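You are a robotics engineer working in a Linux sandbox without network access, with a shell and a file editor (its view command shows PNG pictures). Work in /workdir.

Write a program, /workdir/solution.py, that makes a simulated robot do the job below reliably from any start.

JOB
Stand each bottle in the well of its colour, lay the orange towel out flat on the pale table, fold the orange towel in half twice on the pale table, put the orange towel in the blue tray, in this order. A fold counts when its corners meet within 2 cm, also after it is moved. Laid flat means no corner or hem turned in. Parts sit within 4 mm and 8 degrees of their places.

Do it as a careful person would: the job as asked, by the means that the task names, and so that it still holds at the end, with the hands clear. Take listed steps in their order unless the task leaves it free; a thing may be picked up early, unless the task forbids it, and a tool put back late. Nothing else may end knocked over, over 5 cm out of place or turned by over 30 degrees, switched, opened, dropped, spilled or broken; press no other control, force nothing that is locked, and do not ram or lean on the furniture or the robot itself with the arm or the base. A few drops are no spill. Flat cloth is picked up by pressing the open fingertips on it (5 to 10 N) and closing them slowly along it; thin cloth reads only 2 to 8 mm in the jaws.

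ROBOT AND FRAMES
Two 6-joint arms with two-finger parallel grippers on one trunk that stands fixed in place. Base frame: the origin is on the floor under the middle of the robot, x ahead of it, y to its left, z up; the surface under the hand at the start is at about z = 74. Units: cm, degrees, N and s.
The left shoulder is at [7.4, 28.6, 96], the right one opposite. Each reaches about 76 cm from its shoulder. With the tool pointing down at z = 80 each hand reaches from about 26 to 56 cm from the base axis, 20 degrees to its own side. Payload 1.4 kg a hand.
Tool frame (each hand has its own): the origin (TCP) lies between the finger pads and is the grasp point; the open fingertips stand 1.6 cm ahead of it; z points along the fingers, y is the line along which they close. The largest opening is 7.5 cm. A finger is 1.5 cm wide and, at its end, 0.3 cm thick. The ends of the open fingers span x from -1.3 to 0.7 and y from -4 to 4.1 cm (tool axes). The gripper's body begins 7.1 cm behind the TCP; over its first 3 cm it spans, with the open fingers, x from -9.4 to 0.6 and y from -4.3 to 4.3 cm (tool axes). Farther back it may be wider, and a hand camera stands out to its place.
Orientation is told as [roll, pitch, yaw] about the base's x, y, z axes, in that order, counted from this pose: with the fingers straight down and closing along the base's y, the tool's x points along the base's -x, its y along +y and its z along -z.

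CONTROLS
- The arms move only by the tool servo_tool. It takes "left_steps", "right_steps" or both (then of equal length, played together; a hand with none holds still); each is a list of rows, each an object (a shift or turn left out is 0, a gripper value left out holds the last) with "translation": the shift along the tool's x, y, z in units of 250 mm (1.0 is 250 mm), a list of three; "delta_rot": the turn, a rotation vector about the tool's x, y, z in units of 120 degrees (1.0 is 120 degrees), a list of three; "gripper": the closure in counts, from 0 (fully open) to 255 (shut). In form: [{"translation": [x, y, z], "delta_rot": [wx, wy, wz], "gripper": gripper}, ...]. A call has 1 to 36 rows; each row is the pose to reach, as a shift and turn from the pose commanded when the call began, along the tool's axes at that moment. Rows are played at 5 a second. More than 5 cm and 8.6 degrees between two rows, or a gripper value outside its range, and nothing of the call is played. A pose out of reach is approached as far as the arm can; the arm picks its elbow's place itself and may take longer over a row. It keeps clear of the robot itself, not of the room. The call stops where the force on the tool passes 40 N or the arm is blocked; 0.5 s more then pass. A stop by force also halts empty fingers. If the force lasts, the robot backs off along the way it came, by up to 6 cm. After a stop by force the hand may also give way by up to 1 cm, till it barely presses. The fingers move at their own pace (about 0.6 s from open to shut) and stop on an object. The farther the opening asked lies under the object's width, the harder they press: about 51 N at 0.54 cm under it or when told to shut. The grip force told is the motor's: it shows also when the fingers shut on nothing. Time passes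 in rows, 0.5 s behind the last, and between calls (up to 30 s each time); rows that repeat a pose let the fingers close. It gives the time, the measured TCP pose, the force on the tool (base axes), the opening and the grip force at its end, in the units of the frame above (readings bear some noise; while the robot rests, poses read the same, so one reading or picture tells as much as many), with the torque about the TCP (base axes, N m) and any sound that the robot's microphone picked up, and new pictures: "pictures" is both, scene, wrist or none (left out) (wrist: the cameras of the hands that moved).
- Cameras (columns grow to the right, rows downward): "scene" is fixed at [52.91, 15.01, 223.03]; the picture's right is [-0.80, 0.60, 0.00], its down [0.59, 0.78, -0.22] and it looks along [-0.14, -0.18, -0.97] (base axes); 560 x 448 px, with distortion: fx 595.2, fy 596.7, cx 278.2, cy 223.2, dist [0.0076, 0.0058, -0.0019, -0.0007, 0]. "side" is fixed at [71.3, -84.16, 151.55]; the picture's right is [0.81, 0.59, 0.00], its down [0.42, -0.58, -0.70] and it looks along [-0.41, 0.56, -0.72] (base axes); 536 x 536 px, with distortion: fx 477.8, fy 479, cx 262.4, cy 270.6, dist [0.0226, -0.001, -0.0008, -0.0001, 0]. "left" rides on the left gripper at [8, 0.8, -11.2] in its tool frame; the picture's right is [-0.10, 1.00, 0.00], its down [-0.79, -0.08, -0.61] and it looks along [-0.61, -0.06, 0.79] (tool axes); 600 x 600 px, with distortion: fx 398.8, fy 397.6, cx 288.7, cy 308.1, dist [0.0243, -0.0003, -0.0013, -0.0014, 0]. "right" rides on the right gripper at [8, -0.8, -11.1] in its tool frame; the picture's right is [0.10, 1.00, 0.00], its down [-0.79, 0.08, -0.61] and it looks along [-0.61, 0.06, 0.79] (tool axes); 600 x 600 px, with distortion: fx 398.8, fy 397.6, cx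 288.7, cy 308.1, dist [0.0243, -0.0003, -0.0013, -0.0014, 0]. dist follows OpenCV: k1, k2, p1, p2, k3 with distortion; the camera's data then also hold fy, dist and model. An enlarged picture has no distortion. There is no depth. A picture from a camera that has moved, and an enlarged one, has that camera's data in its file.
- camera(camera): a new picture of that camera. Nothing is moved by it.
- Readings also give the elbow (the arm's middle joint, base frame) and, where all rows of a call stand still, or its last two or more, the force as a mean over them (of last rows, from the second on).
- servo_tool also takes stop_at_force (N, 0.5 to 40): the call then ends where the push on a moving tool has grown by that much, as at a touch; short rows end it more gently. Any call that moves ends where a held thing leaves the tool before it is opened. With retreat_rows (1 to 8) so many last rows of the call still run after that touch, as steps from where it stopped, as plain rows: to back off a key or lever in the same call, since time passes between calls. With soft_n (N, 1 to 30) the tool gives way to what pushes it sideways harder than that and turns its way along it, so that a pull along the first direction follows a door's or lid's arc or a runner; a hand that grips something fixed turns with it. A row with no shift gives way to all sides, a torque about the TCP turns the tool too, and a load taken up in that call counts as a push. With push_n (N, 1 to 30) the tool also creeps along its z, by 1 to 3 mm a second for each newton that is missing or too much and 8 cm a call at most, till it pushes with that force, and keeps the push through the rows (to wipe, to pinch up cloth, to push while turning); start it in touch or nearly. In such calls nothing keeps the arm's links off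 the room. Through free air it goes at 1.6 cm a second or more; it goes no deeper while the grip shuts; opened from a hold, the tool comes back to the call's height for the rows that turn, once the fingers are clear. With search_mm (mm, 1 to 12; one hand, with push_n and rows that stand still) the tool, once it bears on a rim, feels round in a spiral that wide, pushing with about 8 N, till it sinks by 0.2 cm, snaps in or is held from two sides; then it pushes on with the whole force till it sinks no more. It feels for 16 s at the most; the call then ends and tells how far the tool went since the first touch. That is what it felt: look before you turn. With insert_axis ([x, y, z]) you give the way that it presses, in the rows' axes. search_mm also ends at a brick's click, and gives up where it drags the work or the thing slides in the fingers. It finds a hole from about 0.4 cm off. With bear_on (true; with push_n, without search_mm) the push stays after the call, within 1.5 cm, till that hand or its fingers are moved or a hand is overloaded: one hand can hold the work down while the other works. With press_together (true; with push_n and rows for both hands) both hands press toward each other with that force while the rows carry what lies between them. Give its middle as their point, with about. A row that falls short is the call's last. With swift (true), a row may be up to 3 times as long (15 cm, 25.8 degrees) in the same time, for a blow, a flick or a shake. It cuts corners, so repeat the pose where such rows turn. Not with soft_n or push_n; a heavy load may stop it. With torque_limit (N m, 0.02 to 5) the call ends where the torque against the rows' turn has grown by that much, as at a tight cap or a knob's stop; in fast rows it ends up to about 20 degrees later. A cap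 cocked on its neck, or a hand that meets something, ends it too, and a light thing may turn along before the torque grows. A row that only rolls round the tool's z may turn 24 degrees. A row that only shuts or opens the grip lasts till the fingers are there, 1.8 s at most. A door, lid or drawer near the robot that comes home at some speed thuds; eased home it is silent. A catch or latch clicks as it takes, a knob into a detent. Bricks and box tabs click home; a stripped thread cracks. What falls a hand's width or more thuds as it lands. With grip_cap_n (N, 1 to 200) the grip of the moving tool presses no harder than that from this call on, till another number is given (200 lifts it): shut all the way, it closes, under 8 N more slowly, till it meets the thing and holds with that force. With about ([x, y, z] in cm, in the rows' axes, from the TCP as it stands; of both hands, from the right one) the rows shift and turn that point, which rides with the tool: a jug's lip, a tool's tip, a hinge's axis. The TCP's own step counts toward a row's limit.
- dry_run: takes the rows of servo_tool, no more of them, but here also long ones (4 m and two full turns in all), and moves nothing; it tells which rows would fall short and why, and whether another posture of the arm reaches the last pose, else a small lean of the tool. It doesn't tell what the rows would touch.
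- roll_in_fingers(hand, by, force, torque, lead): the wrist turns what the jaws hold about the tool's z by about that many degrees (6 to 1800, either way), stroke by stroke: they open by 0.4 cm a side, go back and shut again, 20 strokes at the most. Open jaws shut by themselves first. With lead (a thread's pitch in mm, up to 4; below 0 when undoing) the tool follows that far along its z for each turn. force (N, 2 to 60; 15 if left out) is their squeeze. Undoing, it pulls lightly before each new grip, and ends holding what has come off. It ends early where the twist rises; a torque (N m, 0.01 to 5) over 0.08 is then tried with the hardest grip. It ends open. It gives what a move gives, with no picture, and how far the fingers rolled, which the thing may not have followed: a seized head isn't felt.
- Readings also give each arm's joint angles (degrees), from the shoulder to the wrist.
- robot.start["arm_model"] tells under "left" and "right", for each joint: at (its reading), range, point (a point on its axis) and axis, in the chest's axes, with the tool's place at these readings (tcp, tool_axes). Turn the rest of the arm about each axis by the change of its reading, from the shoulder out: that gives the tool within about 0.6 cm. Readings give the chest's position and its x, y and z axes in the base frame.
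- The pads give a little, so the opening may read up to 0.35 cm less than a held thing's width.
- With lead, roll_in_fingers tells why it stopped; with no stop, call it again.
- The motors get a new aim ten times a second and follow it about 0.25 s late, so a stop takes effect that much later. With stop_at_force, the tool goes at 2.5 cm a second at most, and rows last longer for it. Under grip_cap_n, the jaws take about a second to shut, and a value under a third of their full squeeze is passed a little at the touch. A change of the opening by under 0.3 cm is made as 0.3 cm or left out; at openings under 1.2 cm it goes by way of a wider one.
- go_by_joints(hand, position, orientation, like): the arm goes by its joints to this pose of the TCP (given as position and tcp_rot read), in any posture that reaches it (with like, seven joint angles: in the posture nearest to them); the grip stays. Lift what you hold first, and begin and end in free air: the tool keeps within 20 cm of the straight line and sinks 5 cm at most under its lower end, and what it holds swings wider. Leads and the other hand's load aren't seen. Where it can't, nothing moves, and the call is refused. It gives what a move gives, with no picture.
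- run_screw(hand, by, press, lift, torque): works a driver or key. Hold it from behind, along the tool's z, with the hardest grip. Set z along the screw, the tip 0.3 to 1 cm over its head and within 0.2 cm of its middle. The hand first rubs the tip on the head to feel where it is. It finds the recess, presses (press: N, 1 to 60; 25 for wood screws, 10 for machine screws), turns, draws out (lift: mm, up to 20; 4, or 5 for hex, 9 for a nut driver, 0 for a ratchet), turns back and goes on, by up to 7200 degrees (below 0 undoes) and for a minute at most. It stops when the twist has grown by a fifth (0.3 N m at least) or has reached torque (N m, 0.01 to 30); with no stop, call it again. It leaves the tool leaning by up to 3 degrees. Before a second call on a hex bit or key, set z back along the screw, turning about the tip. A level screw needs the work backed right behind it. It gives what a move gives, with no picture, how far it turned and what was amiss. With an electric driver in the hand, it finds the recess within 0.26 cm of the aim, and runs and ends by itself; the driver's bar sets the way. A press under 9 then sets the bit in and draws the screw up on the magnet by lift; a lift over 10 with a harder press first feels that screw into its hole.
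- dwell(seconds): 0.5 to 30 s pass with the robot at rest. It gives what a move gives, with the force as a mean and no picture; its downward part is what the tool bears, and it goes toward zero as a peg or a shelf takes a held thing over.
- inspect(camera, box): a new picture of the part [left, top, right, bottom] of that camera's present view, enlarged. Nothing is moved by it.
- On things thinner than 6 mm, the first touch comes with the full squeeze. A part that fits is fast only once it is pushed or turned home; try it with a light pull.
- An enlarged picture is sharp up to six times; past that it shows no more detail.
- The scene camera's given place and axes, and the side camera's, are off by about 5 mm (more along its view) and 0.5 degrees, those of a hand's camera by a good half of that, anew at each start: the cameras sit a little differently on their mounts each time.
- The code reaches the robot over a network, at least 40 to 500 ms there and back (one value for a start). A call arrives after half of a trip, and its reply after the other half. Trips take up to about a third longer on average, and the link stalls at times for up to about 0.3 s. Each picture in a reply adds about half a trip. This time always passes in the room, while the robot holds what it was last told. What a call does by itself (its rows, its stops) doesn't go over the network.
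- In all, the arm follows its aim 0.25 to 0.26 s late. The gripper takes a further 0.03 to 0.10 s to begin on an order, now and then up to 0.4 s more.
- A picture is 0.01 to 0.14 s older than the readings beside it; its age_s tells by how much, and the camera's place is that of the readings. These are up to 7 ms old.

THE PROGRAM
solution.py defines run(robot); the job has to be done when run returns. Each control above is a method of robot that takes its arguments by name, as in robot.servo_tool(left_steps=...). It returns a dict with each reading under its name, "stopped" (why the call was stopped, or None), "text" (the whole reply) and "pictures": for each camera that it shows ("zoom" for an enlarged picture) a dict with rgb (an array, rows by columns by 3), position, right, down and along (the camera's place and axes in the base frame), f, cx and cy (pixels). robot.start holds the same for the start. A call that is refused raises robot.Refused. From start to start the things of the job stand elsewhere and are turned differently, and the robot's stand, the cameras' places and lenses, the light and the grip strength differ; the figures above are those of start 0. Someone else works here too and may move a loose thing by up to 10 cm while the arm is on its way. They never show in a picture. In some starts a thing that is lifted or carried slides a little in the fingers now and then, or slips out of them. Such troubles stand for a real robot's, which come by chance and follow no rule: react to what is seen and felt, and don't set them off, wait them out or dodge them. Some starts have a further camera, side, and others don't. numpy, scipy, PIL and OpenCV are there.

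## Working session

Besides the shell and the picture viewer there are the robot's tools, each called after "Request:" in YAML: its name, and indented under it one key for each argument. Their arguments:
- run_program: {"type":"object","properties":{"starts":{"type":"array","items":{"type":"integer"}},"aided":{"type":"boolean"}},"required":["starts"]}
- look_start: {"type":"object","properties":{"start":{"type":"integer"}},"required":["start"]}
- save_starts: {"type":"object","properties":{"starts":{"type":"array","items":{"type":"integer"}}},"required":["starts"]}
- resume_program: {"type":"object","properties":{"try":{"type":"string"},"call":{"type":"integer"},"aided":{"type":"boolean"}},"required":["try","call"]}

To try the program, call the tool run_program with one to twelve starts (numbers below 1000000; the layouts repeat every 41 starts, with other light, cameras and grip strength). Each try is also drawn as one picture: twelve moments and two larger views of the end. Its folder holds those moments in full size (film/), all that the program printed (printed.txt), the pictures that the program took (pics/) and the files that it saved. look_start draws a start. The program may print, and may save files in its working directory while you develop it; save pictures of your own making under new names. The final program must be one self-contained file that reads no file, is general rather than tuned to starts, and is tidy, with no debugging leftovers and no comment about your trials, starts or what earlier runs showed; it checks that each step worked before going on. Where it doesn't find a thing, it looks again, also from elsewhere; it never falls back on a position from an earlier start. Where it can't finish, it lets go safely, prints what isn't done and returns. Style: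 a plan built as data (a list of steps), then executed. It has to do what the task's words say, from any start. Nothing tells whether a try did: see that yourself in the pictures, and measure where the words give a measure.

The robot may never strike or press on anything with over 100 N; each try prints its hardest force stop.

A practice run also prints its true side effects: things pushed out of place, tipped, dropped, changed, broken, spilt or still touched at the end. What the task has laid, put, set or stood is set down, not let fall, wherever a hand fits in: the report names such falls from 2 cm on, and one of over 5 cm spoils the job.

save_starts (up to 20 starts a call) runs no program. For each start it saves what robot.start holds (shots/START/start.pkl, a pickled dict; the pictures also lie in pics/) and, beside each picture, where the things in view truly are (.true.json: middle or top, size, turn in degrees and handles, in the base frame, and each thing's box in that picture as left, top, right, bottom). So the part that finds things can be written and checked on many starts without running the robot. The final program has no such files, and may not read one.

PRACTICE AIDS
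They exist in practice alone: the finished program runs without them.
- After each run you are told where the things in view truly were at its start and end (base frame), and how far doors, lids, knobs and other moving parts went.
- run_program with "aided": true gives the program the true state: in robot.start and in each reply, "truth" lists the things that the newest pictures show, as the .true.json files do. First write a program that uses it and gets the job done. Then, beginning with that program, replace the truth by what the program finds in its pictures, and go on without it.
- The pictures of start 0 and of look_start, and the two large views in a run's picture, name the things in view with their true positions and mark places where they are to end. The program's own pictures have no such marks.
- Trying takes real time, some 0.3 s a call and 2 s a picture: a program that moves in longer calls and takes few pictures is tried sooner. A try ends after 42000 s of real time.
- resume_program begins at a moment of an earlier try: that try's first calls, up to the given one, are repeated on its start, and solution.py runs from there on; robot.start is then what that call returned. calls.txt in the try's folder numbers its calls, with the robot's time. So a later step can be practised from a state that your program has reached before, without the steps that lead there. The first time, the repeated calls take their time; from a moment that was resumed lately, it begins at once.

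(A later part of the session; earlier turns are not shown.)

View /workdir/viz/a.jpg

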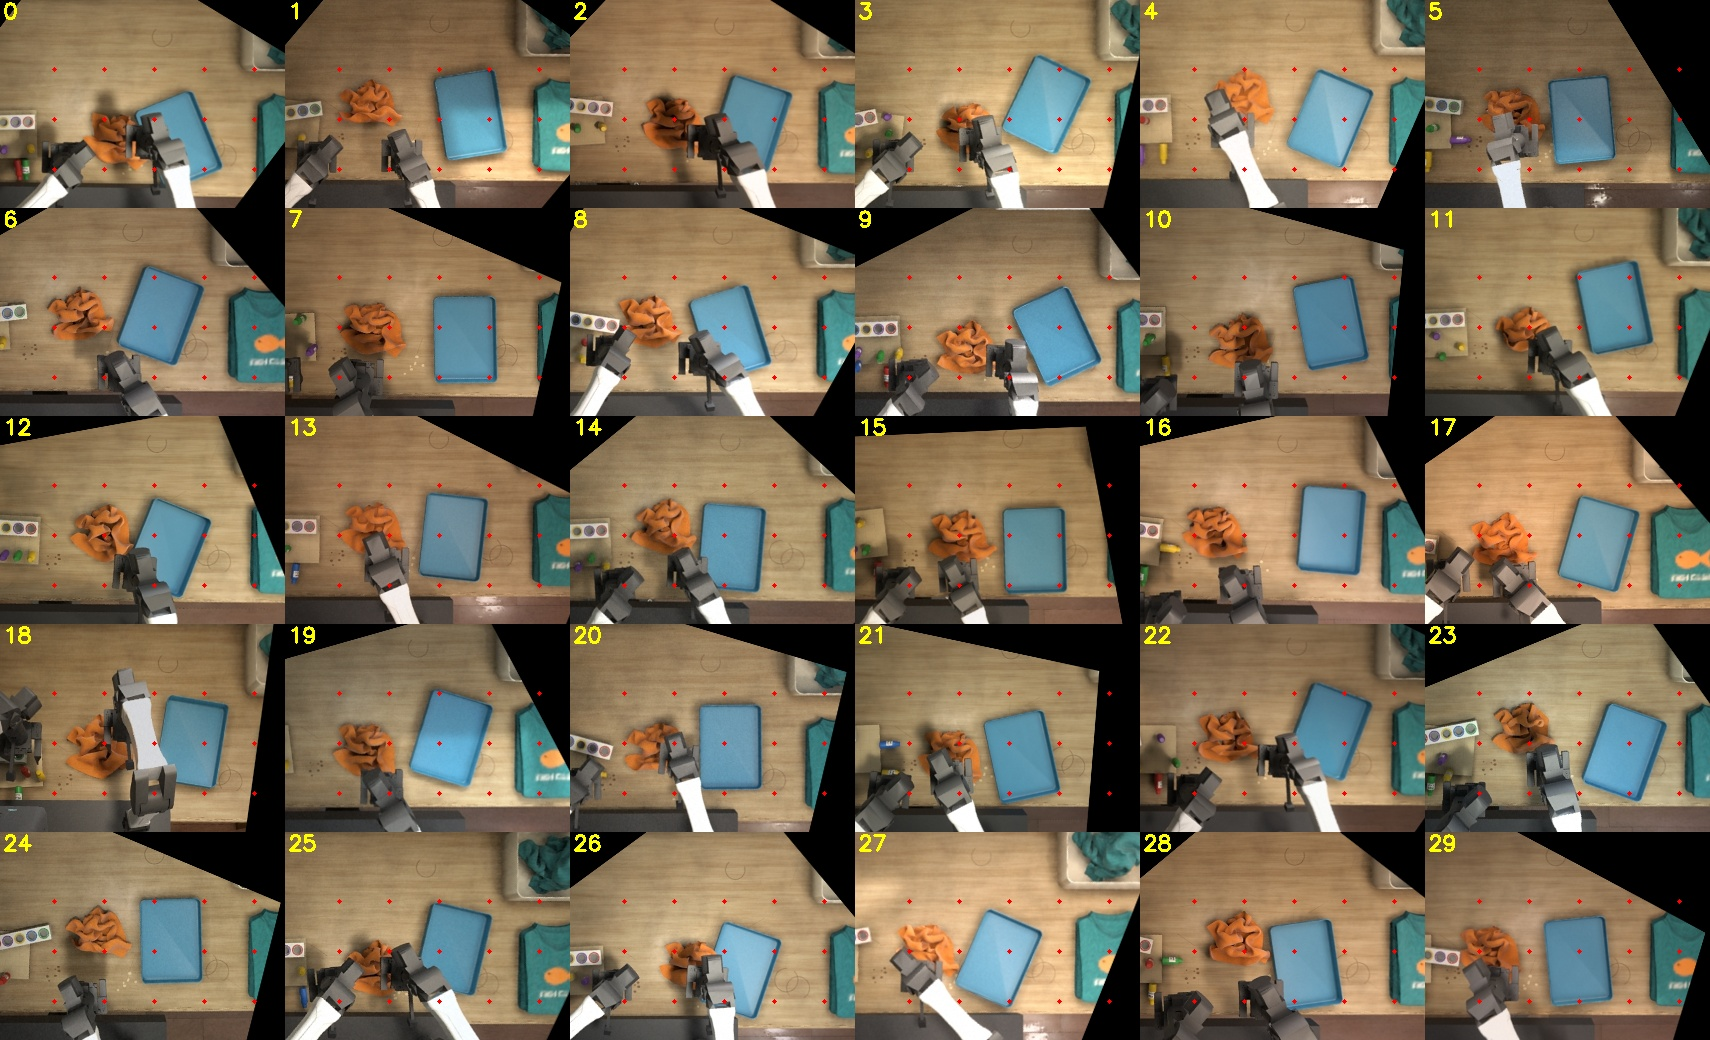

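```bash
cd /workdir && python3 - <<'E'
import sys;sys.path.insert(0,'/workdir/dev')
from sol import *
import pickle,os
ims=[]
for s in (1,4,7,13,16,24):
    st=pickle.load(open(f'/workdir/shots/{s}/start.pkl','rb'))
    if 'side' not in st['pictures']: continue
    v=View.of(st['pictures']['side']);c=v.pixel(np.array([16.7,-35,77.]));k=5
    M=np.array([[k,0,290-k*c[0]],[0,k,290-k*c[1]]]);im=cv2.warpAffine(np.clip((v.rgb[...,::-1]/255.)**0.55*255,0,255).astype(np.uint8),M,(580,580),flags=cv2.INTER_CUBIC)
    for x,z,col in((16.7,74,(0,0,255)),(16.7,78.8,(0,255,0)),(16.7,86.2,(255,0,0)),(11,74,(0,255,255))):
        for y in range(-60,0,4):
            p=v.pixel(np.array([x,y,z]))*k+M[:,2];cv2.circle(im,(int(p[0]),int(p[1])),2,col,-1)
    ims.append(im)
print(len(ims));cv2.imwrite('/workdir/viz/a.jpg',np.hstack(ims[:3]))
E
```

```text
6
```

View /workdir/viz/a.jpg

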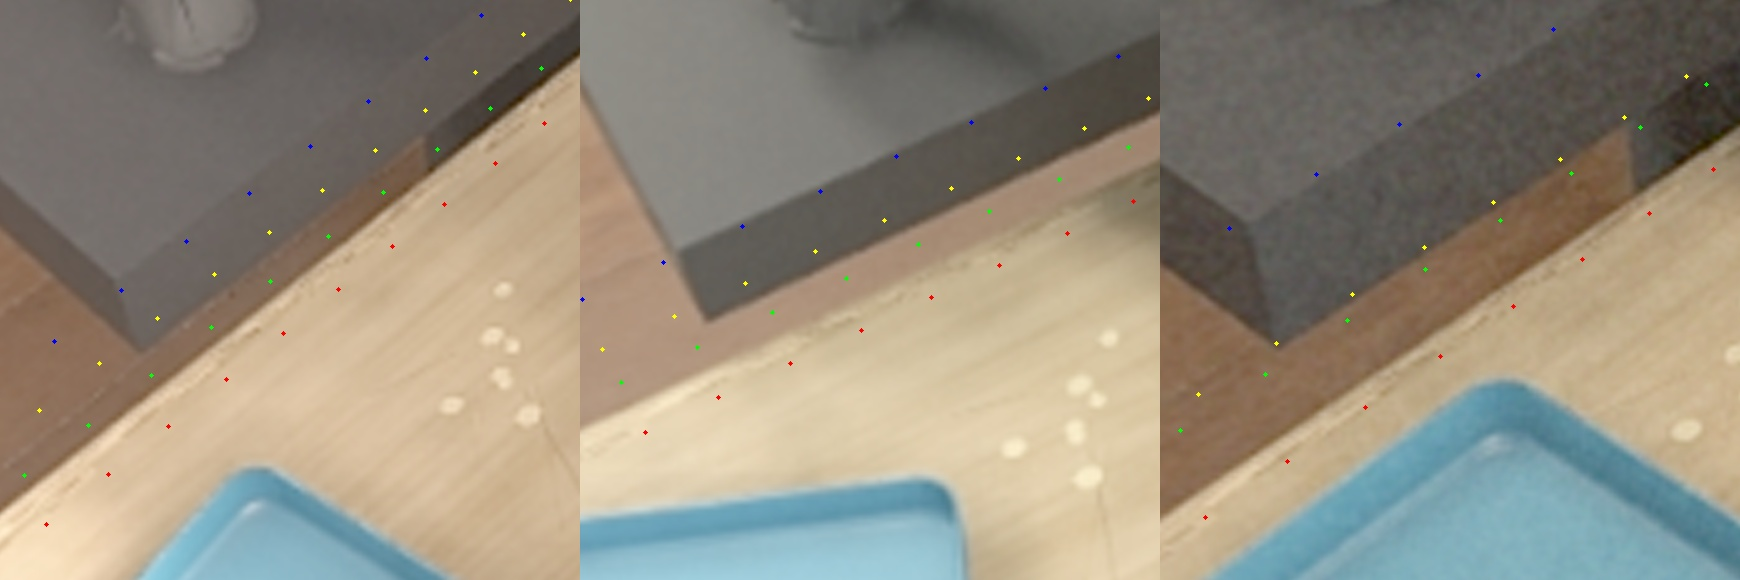

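```bash
cd /workdir && grep -n "def edge_between" -A8 src/p*.py | cut -d- -f3- ; grep -n "def joined" -A9 src/p*.py | cut -d- -f3-; grep -n "def fit_sheet" -A24 src/p6_towel_see.py; grep -n "def aloft" -A3 src/p*.py; grep -n "tray" src/p3_calibrate.py src/p5_bottles.py; sed -n 135,300p src/p8_towel.py
```

```text
src/p6_towel_see.py:103:def edge_between(left, right):
    """A frame in the middle of an edge, with its y toward the left end."""
    return frame(at_height((left + right) / 2, TABLE_Z), bearing(left - right) - 90)


def fit_sheet(outline):
    """The four-sided figure that is nearest to an outline."""
    facing = (cv2.minAreaRect(outline.points[:, :2].astype(np.float32))[2] + 45) % 90 - 45
    corners = outline.points[(outline.points @ heading(facing + 135 + 90 * np.arange(4)).T).argmax(0)]
src/p5_bottles.py:12:def joined(a, b):
    """Pose b, given in the frame of pose a, in the base frame."""
    return Pose(a.p + (a.R @ b.p[..., None])[..., 0], a.R @ b.R)


def inverted(pose):
    return Pose(-pose.p @ pose.R, pose.R.T)


def grip_at(height, R):
108:def fit_sheet(outline):
109-    """The four-sided figure that is nearest to an outline."""
110-    facing = (cv2.minAreaRect(outline.points[:, :2].astype(np.float32))[2] + 45) % 90 - 45
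111-    corners = outline.points[(outline.points @ heading(facing + 135 + 90 * np.arange(4)).T).argmax(0)]
112-    sides = np.roll(corners, -1, 0) - corners
113-    inside = np.cross(unit(sides), outline.points[:, None] - corners)[..., 2].min(1)
114-    facing = bearing(sides[1] - sides[3] + np.cross(UP, sides[0] - sides[2]))
115-    return Sheet(frame(corners.mean(0), facing), corners, norm(sides), abs(inside).max())
116-
117-
118-def find_far_edge(outline, near, width):
119-    """The frame of the edge that stays on the table while the one at near is lifted."""
120-    points = outline.points[outline.sure]
121-    points = points[local(near, points)[:, 0] > 12]
122-    if len(points) < 40:
123-        raise Trouble("the towel's far edge is not in sight")
124-    guess = Pose(placed(near, [np.percentile(local(near, points)[:, 0], 85), 0, 0]), near.R)
125-    points = points[local(guess, points)[:, 0] > -9]
126-    spread = np.array([5, 2, 0, 0, 0, 8])
127-
128-    def misses(values):
129-        seen = local(moved(guess, values * spread), points)
130-        return np.r_[np.maximum(seen[:, 0], abs(seen[:, 1]) - width / 2) / 0.3, values]
131-
132-    return moved(guess, spread * least_squares(misses, np.zeros(6), loss="soft_l1").x)
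src/p5_bottles.py:25:def aloft(pose):
src/p5_bottles.py-26-    return Pose(at_height(pose.p, TRAVEL_Z + 2.5), pose.R)
src/p5_bottles.py-27-
src/p5_bottles.py-28-

def open_edge(outline):
    """The left and right end of a short edge that lies open toward the robot, if there is one."""
    if area_within(outline.points) < 0.5 * TOWEL_LENGTH * TOWEL_WIDTH:
        return None
    for left, right in corner_pairs(outline):
        facing = bearing(left.point - right.point) - 90
        if (abs(norm(left.point - right.point) - TOWEL_WIDTH + 0.8) < 1.8 and abs(facing) < 45
                and all(corner.flaw < 6 and abs(wrapped(bearing(corner.inward) - facing + 45 * side)) < 20
                        for corner, side in ((left, 1), (right, -1)))):
            return left.point, right.point
    return None


def tip_pinches(room, tip):
    """Pinches at a tip of the towel, and beside it in case it lies against something.

    With both fingertips on a folded towel, a pinch takes the top layer alone and so undoes the folds.
    """
    outline, depth, jaws = (room.top, 7.0, (5.4, 3.0)) if room.layers > 1 else (room.towel, 4.3, (6.2, 8.0))
    depth, height = depth + 0.5 * (room.misses % 3), 0.8 + room.layers * LAYER
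    for steps in (0, 10, -10, 20, -20):
        loop = np.roll(outline.points, -norm(outline.points - tip).argmin() - steps, 0)
        inward = unit(np.cross(UP, loop[10] - loop[-10]))
        yield Pinch(loop[0] + depth * inward + height * UP, bearing(inward), *jaws)


def take_tip(rig, room, lane, hands, tips):
    """Pinch up the first of these tips that is in reach; gives the hand and its yaw to the cloth."""
    for tip, hand in itertools.product(tips, hands):
        later = Pose(placed(lane, [15, 12 * HANDS[hand], 10]), lane.R @ turn("z", -18 * HANDS[hand]))
        for pinch in tip_pinches(room, tip):
            then = {hand: joined(later, inverted(frame(pinch.anchor, pinch.inward)))}
            # Only one way round leaves the wrist the turn that it needs to hang the towel up.
            cost, poses = plan_pinches(rig, {hand: pinch}, room.obstacles(), 12, then, [90 * HANDS[hand]])
            dbg("tip", hand, pinch.anchor, round(pinch.inward), cost)  #dbg
            if np.isfinite(cost):
                hover(rig, poses, room.obstacles(), pinch.opening)
                room.misses += 1
                pinch_cloth(rig, {hand: pinch}, poses)
                room.tries["unfolding"] += room.layers > 1
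                room.misses, room.layers, room.laid, room.gap = 0, 1, None, np.inf
                return hand, yaw_to_cloth(pinch, poses[hand])
    raise Trouble("no tip of the towel is in reach")


def tips_near(outline, spot, spread):
    """The outline's tips, those first that are likeliest the corner which is looked for at a spot."""
    return [corner.point for corner in sorted(find_corners(outline), key=lambda corner: (
        norm(corner.point - spot) / spread + np.sqrt(min(corner.flaw, 25))))]


# The yaw of a hand to cloth that it caught from below, and that so leaves it on its camera's side.
CAUGHT = 180
HANG_HEIGHT = 67.0
# How long the towel hangs from a hand that holds it near a corner, and right at one.
ROUGH_DIAGONAL, TRUE_DIAGONAL = 43.5, 47.5
# The places (back, down) from which a hand comes to catch the hanging towel's end.
CATCHING = [(9, 2.5), (6, 2.5), (3, 2.5), (-0.3, 2.5), (-0.3, 0)]


def hang(rig, room, lane, hand, yaw):
    """Let the towel hang from one hand alone, high over the lane."""
    other = opposite(hand)
    if rig.arms[other].opening < 3:
        rig.set_jaws([other], FULL_OPENING, rest=2)
    raise_hands(rig, room.obstacles(), [other])
    make_way(rig, other, room.obstacles() + [hanging_room(rig, hand)])
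    over = partial(station, {hand: yaw}, Pose(lane.p * [1, 0.55, 1], lane.R), 15)
    halfway = (rig.arms[hand].tip[2] - TABLE_Z + HANG_HEIGHT) / 2
    carry(rig, [over(halfway, 0, -110, 60, 45), over(HANG_HEIGHT, 0, -180, 40, 90)], room.obstacles(), speed=18)


def hanging_room(rig, hand):
    return Box(frame(rig.arms[hand].tip - 28 * UP, 0), 16 * UP, 9.0)


def level_poses(rig, hand, point, obstacles, places, lean, roll, dislike):
    """Nearly level poses that face a point from these places (back, down).

    dislike gives the cost of the bearing that they face.
    """
    yaw, more, twist = combinations(range(-140, 141, 10), (-20, -13, -6, 0, 6), (-30, -15, 0, 15, 30))
    R = attitude(yaw, lean + more) @ turn_by(np.outer(roll + twist, UP))
    poses = [Pose(point - back * heading(yaw) - down * UP, R) for back, down in places]
    motion = norm(inverse(hand, poses[0]) - inverse(hand, rig.arms[hand].aim))
    obstacles, other = obstacles + [PLATE_BERTH, ball(shoulder(hand), 8.5)], rig.arms[opposite(hand)].aim
    cost = dislike(yaw) + (more / 12) ** 2 + (twist / 25) ** 2 + (motion / 150) ** 2 + np.max(
        [awkwardness(rig, hand, pose, obstacles, FULL_OPENING, other) for pose in poses], axis=0)
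    k = cost.argmin(); dbg("level pose", hand, point, yaw[k], lean + more[k], roll + twist[k], cost[k])  #dbg
    if np.isinf(cost.min()):
        raise Trouble("the hanging towel's end is out of reach")
    return [chosen(pose, cost.argmin()) for pose in poses]


def find_lowest(rig, room, hand):
    """The lowest point of the hanging towel, as a hand's camera sees it from two sides at its level."""
    top, obstacles = rig.arms[opposite(hand)].tip, room.obstacles()
    lowest, sights, barred = top - 49 * UP, [], []

    def tried_already(yaw):
        return sum((np.maximum(45 - abs(wrapped(yaw - bearing(way))), 0) / 12) ** 2
                   for way in barred + [ray for _, ray in sights[-1:]])

    for _ in range(6):
        pose, = level_poses(rig, hand, lowest, obstacles, [(15, -4)], 72, 0, tried_already)
        try:
            approach(rig, {hand: pose}, obstacles + [hanging_room(rig, opposite(hand))],
                     opening=FULL_OPENING, rest=1)
        except Trouble:
            dbg("BARRED", sys.exc_info()[1])  #dbg
            barred.append(pose.R[:, 2])
            continue
        sight = sight_lowest(rig.hand_view(hand))
        if not sight:
            lowest = top + 0.75 * (lowest - top)
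        elif abs(sight[1][2]) > 0.22:
            lowest = lowest + 0.7 * (crossing([sight], lowest)[0] - lowest)
        else:
            sights = sights[-1:] + [sight]
            lowest, miss = crossing(sights, lowest)
            dbg("lowest", lowest - top, miss, sight[1]); dbg("     ", *_true_towel())  #dbg
            if sights[0][1] @ sight[1] < 0.95 and miss < 1.3 and norm((lowest - top)[:2]) < 16:
                return lowest
        lowest = top + np.clip(lowest - top, [-10, -10, -55], [10, 10, -22])
    raise Trouble("the hanging towel's end cannot be made out")


def catch_lowest(rig, room, hand):
    """Take the lowest point of the hanging towel, which is always a corner.

    The hand comes from its own side, so that the towel does not wind round its arm later, and
    with its camera up, so that its slanting fingers reach no cloth higher up.
    """
    top, obstacles = rig.arms[opposite(hand)].tip, room.obstacles()
    for attempt in range(3):
        goal = find_lowest(rig, room, hand) + (1.9 + 0.7 * attempt) * UP
        start, *way = level_poses(rig, hand, goal, obstacles, CATCHING, 80, 180,
                                  lambda yaw: heading(yaw) @ (goal - top) / 4 + 3 * (HANDS[hand] * yaw > -45))
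        approach(rig, {hand: start}, obstacles + [hanging_room(rig, opposite(hand))])
        rig.go(hand, *way, speed=14)
        if PICS: rig.hand_view(hand)  #dbg
        rig.set_jaws([hand], 0.0)
        for _ in range(3):
            rig.call("dwell", seconds=0.8)
            if rig.arms[hand].opening < 1:
                break
        if PICS: rig.hand_view(hand); dbg("caught", hand_span(rig), rig.arms[hand].opening, *_true_towel())  #dbg
        if hand in holding(rig):
            return
        rig.go(hand, start, opening=FULL_OPENING)
    raise Trouble(f"the {hand} hand missed the hanging towel's end")


def tip_over(rig, room, lane, yaws, high):
    """Turn the towel that hangs from the high hand end over end, with the other hand at its foot."""
    length = 0.92 * hand_span(rig)
    span = max(0.54 * length, 19)
    top, drop = HANG_HEIGHT - 5, np.sqrt(max(length ** 2 - span ** 2, 0))
    first, last = (station(yaws, shifted(lane, HANDS[hand] * (6 - span / 2) * lane.R[:, 1]), 15,
                           paired(hand, top, top - drop), span, paired(hand, -140, -60), 60,
                           paired(hand, 70, 30)) for hand in (high, opposite(high)))
    level = station(yaws, lane, 13, top - drop / 2, max(length, span), -90, 60, 30)
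    if PICS: carry(rig, [first, level], room.obstacles(), speed=18); dbg_side(rig, 32)  #dbg
    if PICS: return carry(rig, [last], room.obstacles(), speed=18)  #dbg
    carry(rig, [first, level, last], room.obstacles(), speed=18)
```

```bash
cd /workdir && cat > /tmp/e.py <<'E'
import sys;sys.path.insert(0,'/workdir/dev')
from ed import *
import re
sub('p4_see','''    return frame(pose.p, (bearing(pose.R[:, 0]) + 90) % 180 - 90)''','''    # The tray is only ever turned to the right, so this range of bearings keeps its two ends apart.
    return frame(pose.p, (bearing(pose.R[:, 0]) + 125) % 180 - 125)''')
sub('p4_see','''        self.wall = self.board = self.tray = self.holder = self.held = None
        self.bottles, self.tries, self.calibrated, self.tray_shift = {}, Counter(), False, 0.0''','''        self.wall = self.board = self.tray = self.tray_home = self.holder = self.held = None
        self.bottles, self.tries, self.calibrated = {}, Counter(), False''')
fn('p8_towel','push_tray','''def plan_tray_way(room, goal):
    """The cost and the frames that take the tray to a goal, round the towel and over little new ground."""
    share = np.linspace(0, 1, 13)
    bow_x, bow_y, lag = combinations(range(-15, 16, 3), range(-15, 16, 3), (-1, 0, 1))
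    bulge, (first, last) = share * (1 - share), (bearing(pose.R[:, 0]) for pose in (room.tray, goal))
    ways = Pose(room.tray.p + np.outer(share, goal.p - room.tray.p)
                + 4 * bulge[:, None] * at_height(np.c_[bow_x, bow_y], 0)[:, None],
                turn_by((first + (last - first) * (share + np.outer(lag, bulge)))[..., None] * UP))
    rims = ways.p[..., None, :] + TRAY_RIM @ np.swapaxes(ways.R, -1, -2)
    sheet, obstacles = fit_sheet(room.towel), room.obstacles(but=["tray"])
    if room.in_tray() < 0.4:
        obstacles.append(slab(sheet.pose, np.r_[sheet.sides[[1, 0]], 3]))
    gap = np.min([box_distance(box, at_height(rims, box.pose.p[2])).min(-1) for box in obstacles], 0)
    nearest, rightmost = np.moveaxis(rims.min(2), -1, 0)[:2]
    cost = (2 * np.maximum(2.5 - gap, 0) ** 2 + np.maximum(14 - nearest, 0) ** 2 / 2
            + np.maximum(rightmost[0, [0, -1]].min() - rightmost, 0) ** 2 / 6).max(1)
    cost += (bow_x ** 2 + bow_y ** 2) / 300 + lag ** 2 / 4
    k = cost.argmin(); dbg("tray way", cost[k], bow_x[k], bow_y[k], lag[k], "gap", gap[k].min(), "near", nearest[k].min(), "right", rightmost[k].min() - rightmost[0, [0, -1]].min())  #dbg
    return cost.min(), chosen(ways, cost.argmin())


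def move_tray(rig, room, goal):
    """Grip a long wall of the tray, and slide the tray over the table to its goal."""
    hand, tray, obstacles = "right", room.tray, room.obstacles(but=["tray"])
    frames = plan_tray_way(room, goal)[1]
    along, side, yaw, lean = combinations(range(-10, 11, 5), (1, -1), (0, 180), range(-24, 25, 8))
    grips = tip_pose(at_height(np.c_[along, side * (TRAY_SIZE[1] / 2 - 0.15)], 1.7), attitude(yaw, lean))
    ways = joined(frames, chosen(grips, np.s_[:, None]))
    cloth = norm((ways.p[:, :1] - room.towel.points)[..., :2]).min(1)
    cost = ((lean / 15) ** 2 + (along / 10) ** 2 + np.maximum(5 - cloth, 0) ** 2
            + awkwardness(rig, hand, ways, obstacles, 5.0).max(1)
            + awkwardness(rig, hand, aloft(chosen(ways, np.s_[:, [0, -1]])), obstacles, 5.0).max(1))
    k = cost.argmin(); dbg("tray grip", cost[k], along[k], side[k], yaw[k], lean[k])  #dbg
    if np.isinf(cost.min()):
        raise Trouble("the tray's wall is out of reach")
    start, *way = (chosen(ways, (cost.argmin(), k)) for k in range(len(frames.p)))
    hover(rig, {hand: start}, room.obstacles(), 5.0)
    survey_tray(rig, room)
    if norm(placed(room.tray, TRAY) - placed(tray, TRAY)).max() > 2:
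        raise Trouble("the tray is not where it was")
    room.tray_home = room.tray_home or tray
    rig.go(hand, start, stop_at_force=15)
    rig.set_jaws([hand], 0.0, rest=2)
    dbg("tray held", rig.arms[hand].opening, rig.arms[hand].pose.p - start.p)  #dbg
    stopped = pursue(rig, {hand: [shifted(pose, 0.2 * UP) for pose in way]}, speed=9, loaded=True)
    rig.set_jaws([hand], 2.5, rest=1, loaded=True)
    rig.move({hand: [shifted(rig.arms[hand].aim, 4 * UP)]})
    survey_towel(rig, room)
    dbg("tray moved", stopped, room.tray.p - goal.p, bearing(room.tray.R[:, 0]) - bearing(goal.R[:, 0]))  #dbg


def tray_is_at(room, place, tolerance):
    return norm(placed(room.tray, TRAY) - placed(place, TRAY)).max() < tolerance


def tray_aside(room, by):
    """The tray's frame if it stands so much to the right of where it was found."""
    home = room.tray_home or room.tray
    return shifted(home, -by * home.R[:, 1])''')
fn('p8_towel','spare_room','''def spare_room(room, tray):
    """The room beside the flat towel if the tray stands there."""
    return plan_lane(room.obstacles(but=["tray"]) + [slab(tray, TRAY_SIZE, 0.5)])[0]''')
fn('p8_towel','make_room','''def make_room(rig, room):
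    """Move the tray as far aside from its own place as the towel needs, over bare table only."""
    need = next((by for by in (0, 3, 4.5, 6, 7.5, 9) if spare_room(room, tray_aside(room, by)) > 4.3), 10)
    beyond = np.arange(3.0, need + 3.5)
    rows = placed(tray_aside(room, TRAY_SIZE[1] / 2), at_height(combinations(-beyond, range(-17, 18))[::-1].T, 0))
    clear_view(rig, rows, room.obstacles())
    view = rig.look(rows)
    free = wooden(view) | coloured(view, "pale blue")
    taken = (sample(free, view.pixel(rows)) < 0.5) & view.shows(rows, 2) & ~behind_arms(rig, rows)
    dbg("make room", need, taken.reshape(len(beyond), -1).mean(1))  #dbg
    by = np.min(beyond[taken.reshape(len(beyond), -1).mean(1) > 0.15] - 1.5, initial=need)
    move_tray(rig, room, tray_aside(room, by))''')
sub('p8_towel','''    if norm(placed(room.tray, TRAY) - placed(tray, TRAY)).max() > 2:
        raise''','''    if not tray_is_at(room, tray, 2):
        raise''')
sub('p8_towel','HIGH_REACH = 73.8\n','''HIGH_REACH = 73.8
TRAY_RIM = np.vstack(np.linspace(TRAY[3::6], np.roll(TRAY[3::6], 1, 0), 2)) if 0 else np.vstack(
    np.linspace(rectangle(*TRAY_SIZE[:2]), np.roll(rectangle(*TRAY_SIZE[:2]), 1, 0), 14)[1:-1])
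''')
sub('p8_towel','''np.vstack(np.linspace(TRAY[3::6], np.roll(TRAY[3::6], 1, 0), 2)) if 0 else np.vstack(
    np.linspace(rectangle(*TRAY_SIZE[:2]), np.roll(rectangle(*TRAY_SIZE[:2]), 1, 0), 14)[1:-1])''','''np.vstack(np.linspace(*(np.roll(rectangle(*TRAY_SIZE[:2]), k, 0) for k in (0, 1)), 16)[1:-1])''')
sub('p8_towel','''TUNE = dict(depth=5.6, opening=7.4, tilt=15, way=[(14.5, 32), (14.5, 26), (9.5, 22)], last=-9.0, dabs=())''','''TUNE = dict(depth=5.6, opening=7.4, tilt=15, aside=1.8, taut=0.3, high=10, dabs=())''')
sub('p8_towel','''    poses, pinned = take_corners(rig, room, sheet.corners, pinches, then, 1.5)
    dbg("layers"''','''    poses, pinned = take_corners(rig, room, sheet.corners, pinches, then, 1.5)
    dbg("layers"''')
sub('p8_towel','''    held = edge_between(*(arm.tip for arm in rig.arms.values()))
    span = norm((pinned["left"] - pinned["right"])[:2]) + fold.taut

    def arc(line, places):
        return [({hand: Pose(placed(line, [ahead, side * span / 2, rise]), line.R @ held.R.T @ poses[hand].R)
                  for hand, side in HANDS.items()}, 5) for ahead, rise in places]

''','''    held, arc = taut_line(rig, poses, pinned, fold.taut)
''')
sub('p8_towel','''def fold_over(rig, room, fold):
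    """Lay the towel's near edge on its far one.

    The hands turn about the line between them only, or the edge would go slack and ruck up.
    """
''','''def taut_line(rig, poses, pinned, taut):
    """The line between two pinches, and a maker of stations at places (ahead, rise) over any line.

    The hands turn about the line between them only, or the cloth would go slack and ruck up.
    """
    held = edge_between(*(arm.tip for arm in rig.arms.values()))
    span = norm((pinned["left"] - pinned["right"])[:2]) + taut
    return held, lambda line, places: [
        ({hand: Pose(placed(line, [ahead, side * span / 2, rise]), line.R @ held.R.T @ poses[hand].R)
          for hand, side in HANDS.items()}, 5) for ahead, rise in places]


def fold_over(rig, room, fold):
    """Lay the towel's near edge on its far one."""
''')
fn('p8_towel','plan_end_pinch','''def before_towel(room):
    """The tray's frame if it stands alongside the folded towel, between that and the robot."""
    near = edge_between(*fit_sheet(room.towel).corners[:2])
    return frame(placed(near, [-15, -2, 0]), bearing(near.R[:, 0]) - 90)


def over_tray(tray):
    return Pose(tray.p, tray.R @ turn("z", 90))


def end_pinches(room, tray):
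    """The folded towel's ends, the pinches there, and the motion that takes each into the tray."""
    sheet = fit_sheet(room.towel)
    ends = [edge_between(*sheet.corners[pair]) for pair in ([3, 0], [1, 2])]
    pinches = {hand: Pinch(placed(end, [TUNE["depth"], side * TUNE["aside"], 3.3 * LAYER]), bearing(end.R[:, 0]), TUNE["opening"], TUNE["tilt"])
               for (hand, side), end in zip(HANDS.items(), ends)}
    then = joined(shifted(over_tray(tray), 4 * UP), inverted(sheet.pose))
    return [end.p for end in ends], pinches, dict.fromkeys(HANDS, then)


def tray_is_near(room):
    return is_quartered(room) and tray_is_at(room, before_towel(room), 7)


def fetch_tray(rig, room):
    """Bring the tray to where both hands reach it, or first slide the towel to where that can be done."""
    goal = before_towel(room)
    _, pinches, then = end_pinches(room, goal)
    cost = plan_tray_way(room, goal)[0] + plan_pinches(rig, pinches, room.obstacles(), 2, then)[0]
    room.tries["ends"] += 1
    dbg("fetch", cost)  #dbg
    if cost < 14 * room.tries["ends"]:
        move_tray(rig, room, goal)
    else:
        slide_towel(rig, room, fit_sheet(room.towel).pose, 27, [(0, 11), (-2, 9)])''')
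fn('p8_towel','put_in_tray','''def put_in_tray(rig, room):
    """Carry the folded towel by all the layers of both ends; those of a loose end would slide apart."""
    ends, pinches, then = end_pinches(room, room.tray)
    poses, pinned = take_corners(rig, room, ends, pinches, then, 2)
    dbg("layers", [a.opening for a in rig.arms.values()], [a.tip - pinned[h] for h, a in rig.arms.items()])  #dbg
    held, arc = taut_line(rig, poses, pinned, TUNE["taut"])
    obstacles = room.obstacles(but=["tray"]) + tray_walls(room.tray)
    line = Pose(placed(over_tray(room.tray), [TUNE["aside"], 0, 0]), over_tray(room.tray).R)
    carry(rig, arc(held, [(-1, TUNE["high"] - 1), (-5, TUNE["high"])]) + arc(line, [(5, TUNE["high"])]), obstacles, 0.3, speed=9)
    dbg_hold(rig, True)  #dbg
    carry(rig, arc(line, [(2.5, 6), (0.5, 3.2), (0, 2.6)]), obstacles, 0.3, speed=6)
    dbg_side(rig, 18)  #dbg
    let_go(rig, {hand: side * line.R[:, 1] for hand, side in HANDS.items()}, obstacles, TUNE["dabs"])
    survey_towel(rig, room)
    dbg("IN TRAY", room.in_tray(), local(room.tray, room.towel.points).min(0), local(room.tray, room.towel.points).max(0))  #dbg''')
sub('p8_towel','def slide_towel(rig, room, now, place, facing, holds):','def slide_towel(rig, room, now, place, holds):')
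sub('p8_towel','wrapped(bearing(lane.R[:, 0]) + facing - bearing','wrapped(bearing(lane.R[:, 0]) - bearing')
sub('p8_towel','fit_sheet(room.towel).pose, 23, 0, [','fit_sheet(room.towel).pose, 23, [')
sub('p9_job','''lambda room: room.in_tray() > 0.4 or spare_room(room) > 3.6, recover_towel, 3)''','''lambda room: spare_room(room, room.tray) > 3.6, recover_towel, 6)''')
sub('p9_job','''    stowed = Step("put the towel in the tray", put_in_tray, is_stowed, recover_towel, 8,
                  quartered, [bottles])
    tidy = Step("put the tray back", lambda rig, room: push_tray(rig, room, -room.tray_shift),
                lambda room: abs(room.tray_shift) < 2, recover_towel, 3)''','''    fetched = Step("bring the tray up to the towel", fetch_tray, tray_is_near, recover_towel, 10, quartered)
    stowed = Step("put the towel in the tray", put_in_tray, is_stowed, recover_towel, 8,
                  fetched, [bottles])
    tidy = Step("put the tray back", lambda rig, room: move_tray(rig, room, room.tray_home),
                lambda room: not room.tray_home or tray_is_at(room, room.tray_home, 2.5), recover_towel, 6)''')
E
python3 /tmp/e.py && grep -n "slide_towel(" src/p8_towel.py; sed -n '/^def flatten_towel/,/^def lies_flat/p' src/p8_towel.py; sed -n 1,40p dev/b1.py | cut -c1-220
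```

```text
def flatten_towel(rig, room):
    """Hanging free opens one end of the towel, so it is laid out one way and then the other."""
    lane, edge = plan_lane(room.obstacles())[1], room.layers == 1 and open_edge(room.towel)
    room.tries["edge"] += 1
    if edge and room.tries["edge"] == 2:
        slide_towel(rig, room, edge_between(*edge), 6, 0, [(5, 11), (5, 9)])
        return
    if edge and room.tries["edge"] < 5:
        yaws, span = lift_edge(rig, room, lane, edge)
        lay_out = draw_out if room.laid is shake_out else shake_out
    else:
        yaws, span = take_short_edge(rig, room, lane)
        lay_out = shake_out
    room.laid, room.tries["edge"] = lay_out, 0
    lay_out(rig, room, lane, yaws, span)
    dbg("LAID", lay_out.__name__)  #dbg
    survey_towel(rig, room)


def lies_flat(room):
# offline: bottle plans from truth on all saved starts
import sys,time; sys.path.insert(0,'/workdir/dev')
from fake import *
import common
def true_room(s):
    T=common.truth(s);room=Room();h=T['white bottle holder']
    room.holder=Holder(frame(np.array(h['centre'])+1.4*UP,h['yaw']),dict(zip(COLOURS,WELLS)))
    b=T['small project board'];room.board=frame(at_height(b['centre'],74),b['yaw'])
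    v=View.of(load(s)['pictures']['scene']);v.balance=WOOD/wood_grain(v)[2];room.wall=find_wall(v)
    t=T.get('blue tray') or T.get('towel tray')
    if t: room.tray=frame(at_height(t.get('centre',t.get('top')),74),t['yaw']+90)
    for c in COLOURS:
        t=T.get(c+' treatment bottle')
        if not t: continue
        if t['centre'][2]>77: room.bottles[c]=frame(at_height(t['centre'],74.9),0)
        else:
            d=t['yaw']+90
            if heading(d)@(np.array(t['centre'])-b['centre'])<0: d+=180
            room.bottles[c]=lying_pose(at_height(t['centre'],74),d)
    return room
if __name__=='__main__':
    for s in map(int,sys.argv[1:]) if sys.argv[1:] else range(30):
        room=true_room(s);rig=Rig(Fake(s));out=[];t=time.time()
        for c in bottle_order(room):
            if c not in room.bottles: continue
            for k in range(4):
                if stands(room.bottles[c]):
                    places=stacked([room.over_well(c,-WELL_DEPTH,y) for y in YAWS])
                    cost,tr=plan_transfer(rig,room,c,range(-40,41,10),YAWS,4.4,places);tag='I'
                else:
                    cost,tr=plan_righting(rig,room,c);tag='S' if tr and stands(tr.place) else 'L'
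                if np.isinf(cost): out.append('%s%s INF'%(tag,c[0]));break
                out.append('%s%s %.1f%s %d%s'%(tag,c[0],cost,'' if tr.hand=='left' else 'R',round(np.degrees(np.arccos(np.clip(-tr.grip.R[2,2],-1,1)))),'n' if tr.opening<4 else ''))
                room.bottles[c]=tr.place
                if tag=='I': break
        print(s,'wall %.0f'%room.wall.p[1],' | '.join(out),'%.1fs'%(time.time()-t))Traceback (most recent call last):
  File "/tmp/e.py", line 160, in <module>
    fn('p8_towel','put_in_tray','''def put_in_tray(rig, room):
    ~~^^^^^^^^^^^^^^^^^^^^^^^^^^^^^^^^^^^^^^^^^^^^^^^^^^^^^^^^
        """Carry the folded towel by all the layers of both ends; those of a loose end would slide apart."""
        ^^^^^^^^^^^^^^^^^^^^^^^^^^^^^^^^^^^^^^^^^^^^^^^^^^^^^^^^^^^^^^^^^^^^^^^^^^^^^^^^^^^^^^^^^^^^^^^^^^^^
    ...<11 lines>...
        survey_towel(rig, room)
        ^^^^^^^^^^^^^^^^^^^^^^^
        dbg("IN TRAY", room.in_tray(), local(room.tray, room.towel.points).min(0), local(room.tray, room.towel.points).max(0))  #dbg''')
        ^^^^^^^^^^^^^^^^^^^^^^^^^^^^^^^^^^^^^^^^^^^^^^^^^^^^^^^^^^^^^^^^^^^^^^^^^^^^^^^^^^^^^^^^^^^^^^^^^^^^^^^^^^^^^^^^^^^^^^^^^^^^^^^^
  File "/workdir/dev/ed.py", line 5, in fn
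    p='/workdir/src/'+f+'.py';s=open(p).read();m=re.search(r'^def %s\(.*?\n\n\n'%name,s,re.S|re.M);assert m,name
                                                                                                          ^
AssertionError: put_in_tray
```

```bash
cd /workdir && grep -n -E "STEP|TROUBLE|in reach|take corners|TOWEL area|slide" runs/079_start3/log.txt | sed -n '8,26p' | cut -c1-210; n=$(grep -n "TROUBLE.*out of reach" runs/079_start3/log.txt | head -1 | cut -d: -f1); sed -n "$((n-12)),$((n))p" runs/079_start3/log.txt | cut -c1-330
```

```text
124:[68 141s] take corners 0.17 {'left': (np.float64(55.0), array([ 0.02, -0.01, -1.  ])), 'right': (np.float64(-53.0), array([ 0.02,  0.02, -1.  ]))}
169:[86 185s] TOWEL area 1224.36 at [ 45.19 -16.79] -5.51 sides [28.78 41.27 29.63 41.52] ragged 0.53 flaws [1.3, 0.1, 0.0, 0.3]
172:[86 185s] STEP lay the towel out flat 3
173:[86 185s] take corners 0.47 {'left': (np.float64(49.0), array([-0.05, -0.1 , -0.99])), 'right': (np.float64(-59.0), array([-0.08,  0.19, -0.98]))}
215:[104 226s] TOWEL area 930.38 at [ 47.22 -16.07] -6.21 sides [29.24 30.32 29.54 31.78] ragged 0.39 flaws [0.2, 0.5, 0.1, 0.1]
218:[104 226s] STEP lay the towel out flat 4
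219:[104 226s] take corners 1.22 {'left': (np.float64(50.0), array([ 0.15,  0.14, -0.98])), 'right': (np.float64(-59.0), array([-0.03,  0.1 , -0.99]))}
264:[122 271s] TOWEL area 1323.07 at [ 46.49 -18.81] -7.91 sides [28.53 44.04 28.83 44.95] ragged 0.8 flaws [0.7, 0.1, 2.1, 0.4]
267:[122 271s] STEP fold the towel in half 1
268:[122 271s] in reach 1 4.09
269:[122 271s] take corners 4.09 {'left': (np.float64(-97.0), array([ 0.03, -0.21, -0.98])), 'right': (np.float64(84.0), array([ 0.09,  0.4 , -0.91]))}
274:[124 279s] TROUBLE out of reach 
284:[132 291s] TOWEL area 1323.03 at [ 46.49 -18.82] -7.91 sides [28.49 44.03 28.83 44.93] ragged 0.82 flaws [0.6, 0.1, 2.0, 0.5]
287:[132 291s] STEP fold the towel in half 2
288:[132 291s] in reach 1 4.09
289:[132 291s] take corners 4.09 {'left': (np.float64(-97.0), array([ 0.03, -0.21, -0.98])), 'right': (np.float64(84.0), array([ 0.09,  0.4 , -0.91]))}
300:[137 301s] TROUBLE out of reach 
310:[145 312s] TOWEL area 1322.97 at [ 46.49 -18.83] -7.92 sides [28.51 44.03 28.83 44.93] ragged 0.83 flaws [0.7, 0.1, 2.2, 0.5]
313:[145 312s] STEP fold the towel in half 3
[120 271s]    mv r tip [  6.05 -56.12  98.11] err [ 0.04 -0.09  0.06] 0.3 F [ 0.6 -1.4  0.4] w 5.47   
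[121 271s] tray 0.23 [ 50.34 -52.54  74.  ] 157.18
[122 271s] TOWEL area 1323.07 at [ 46.49 -18.81] -7.91 sides [28.53 44.04 28.83 44.95] ragged 0.8 flaws [0.7, 0.1, 2.1, 0.4]
[122 271s]       TRUE [ 64.5 -38.9  75.1  69.7 -10.4  75.6  25.6  -2.2  74.3  21.1 -30.4  75. ] top 75.6 open 1.0 gaps03,12,01,23 [44.22 44.86 28.97 28.56]
[122 271s] TOP 1.0 [0.1  0.48] [0.19 0.07] [0.1 0.2] [0.09 0.08] 1 inf
[122 271s] STEP fold the towel in half 1
[122 271s] in reach 1 4.09
[122 271s] take corners 4.09 {'left': (np.float64(-97.0), array([ 0.03, -0.21, -0.98])), 'right': (np.float64(84.0), array([ 0.09,  0.4 , -0.91]))}
[123 278s]    mv l tip [26.86 -4.43 89.19] err [0.03 0.12 0.23] 0.33 F [-0.2 -0.5  0.4] w 6.19   
[123 278s]    mv r tip [ 24.17 -26.84  89.02] err [-0.16 -0.04 -0.06] 0.34 F [ 1.2 -0.5 -0.2] w 6.17   
[124 279s]    mv l tip [26.8  -4.96 79.67] err [-0.05 -0.4   0.18] 0.41 F [0.2 1.2 1.3] w 6.19   ["right hand out of reach, approached as far as the arm can: row 3 (row 3: the arm would meet the robot's body; short by 0.5 cm and 0.0 degrees)"]
[124 279s]    mv r tip [ 24.33 -27.07  80.05] err [-0.01 -0.26  0.4 ] 0.39 F [0.1 0.8 1. ] w 6.17   ["right hand out of reach, approached as far as the arm can: row 3 (row 3: the arm would meet the robot's body; short by 0.5 cm and 0.0 degrees)"]
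[124 279s] TROUBLE out of reach 
```

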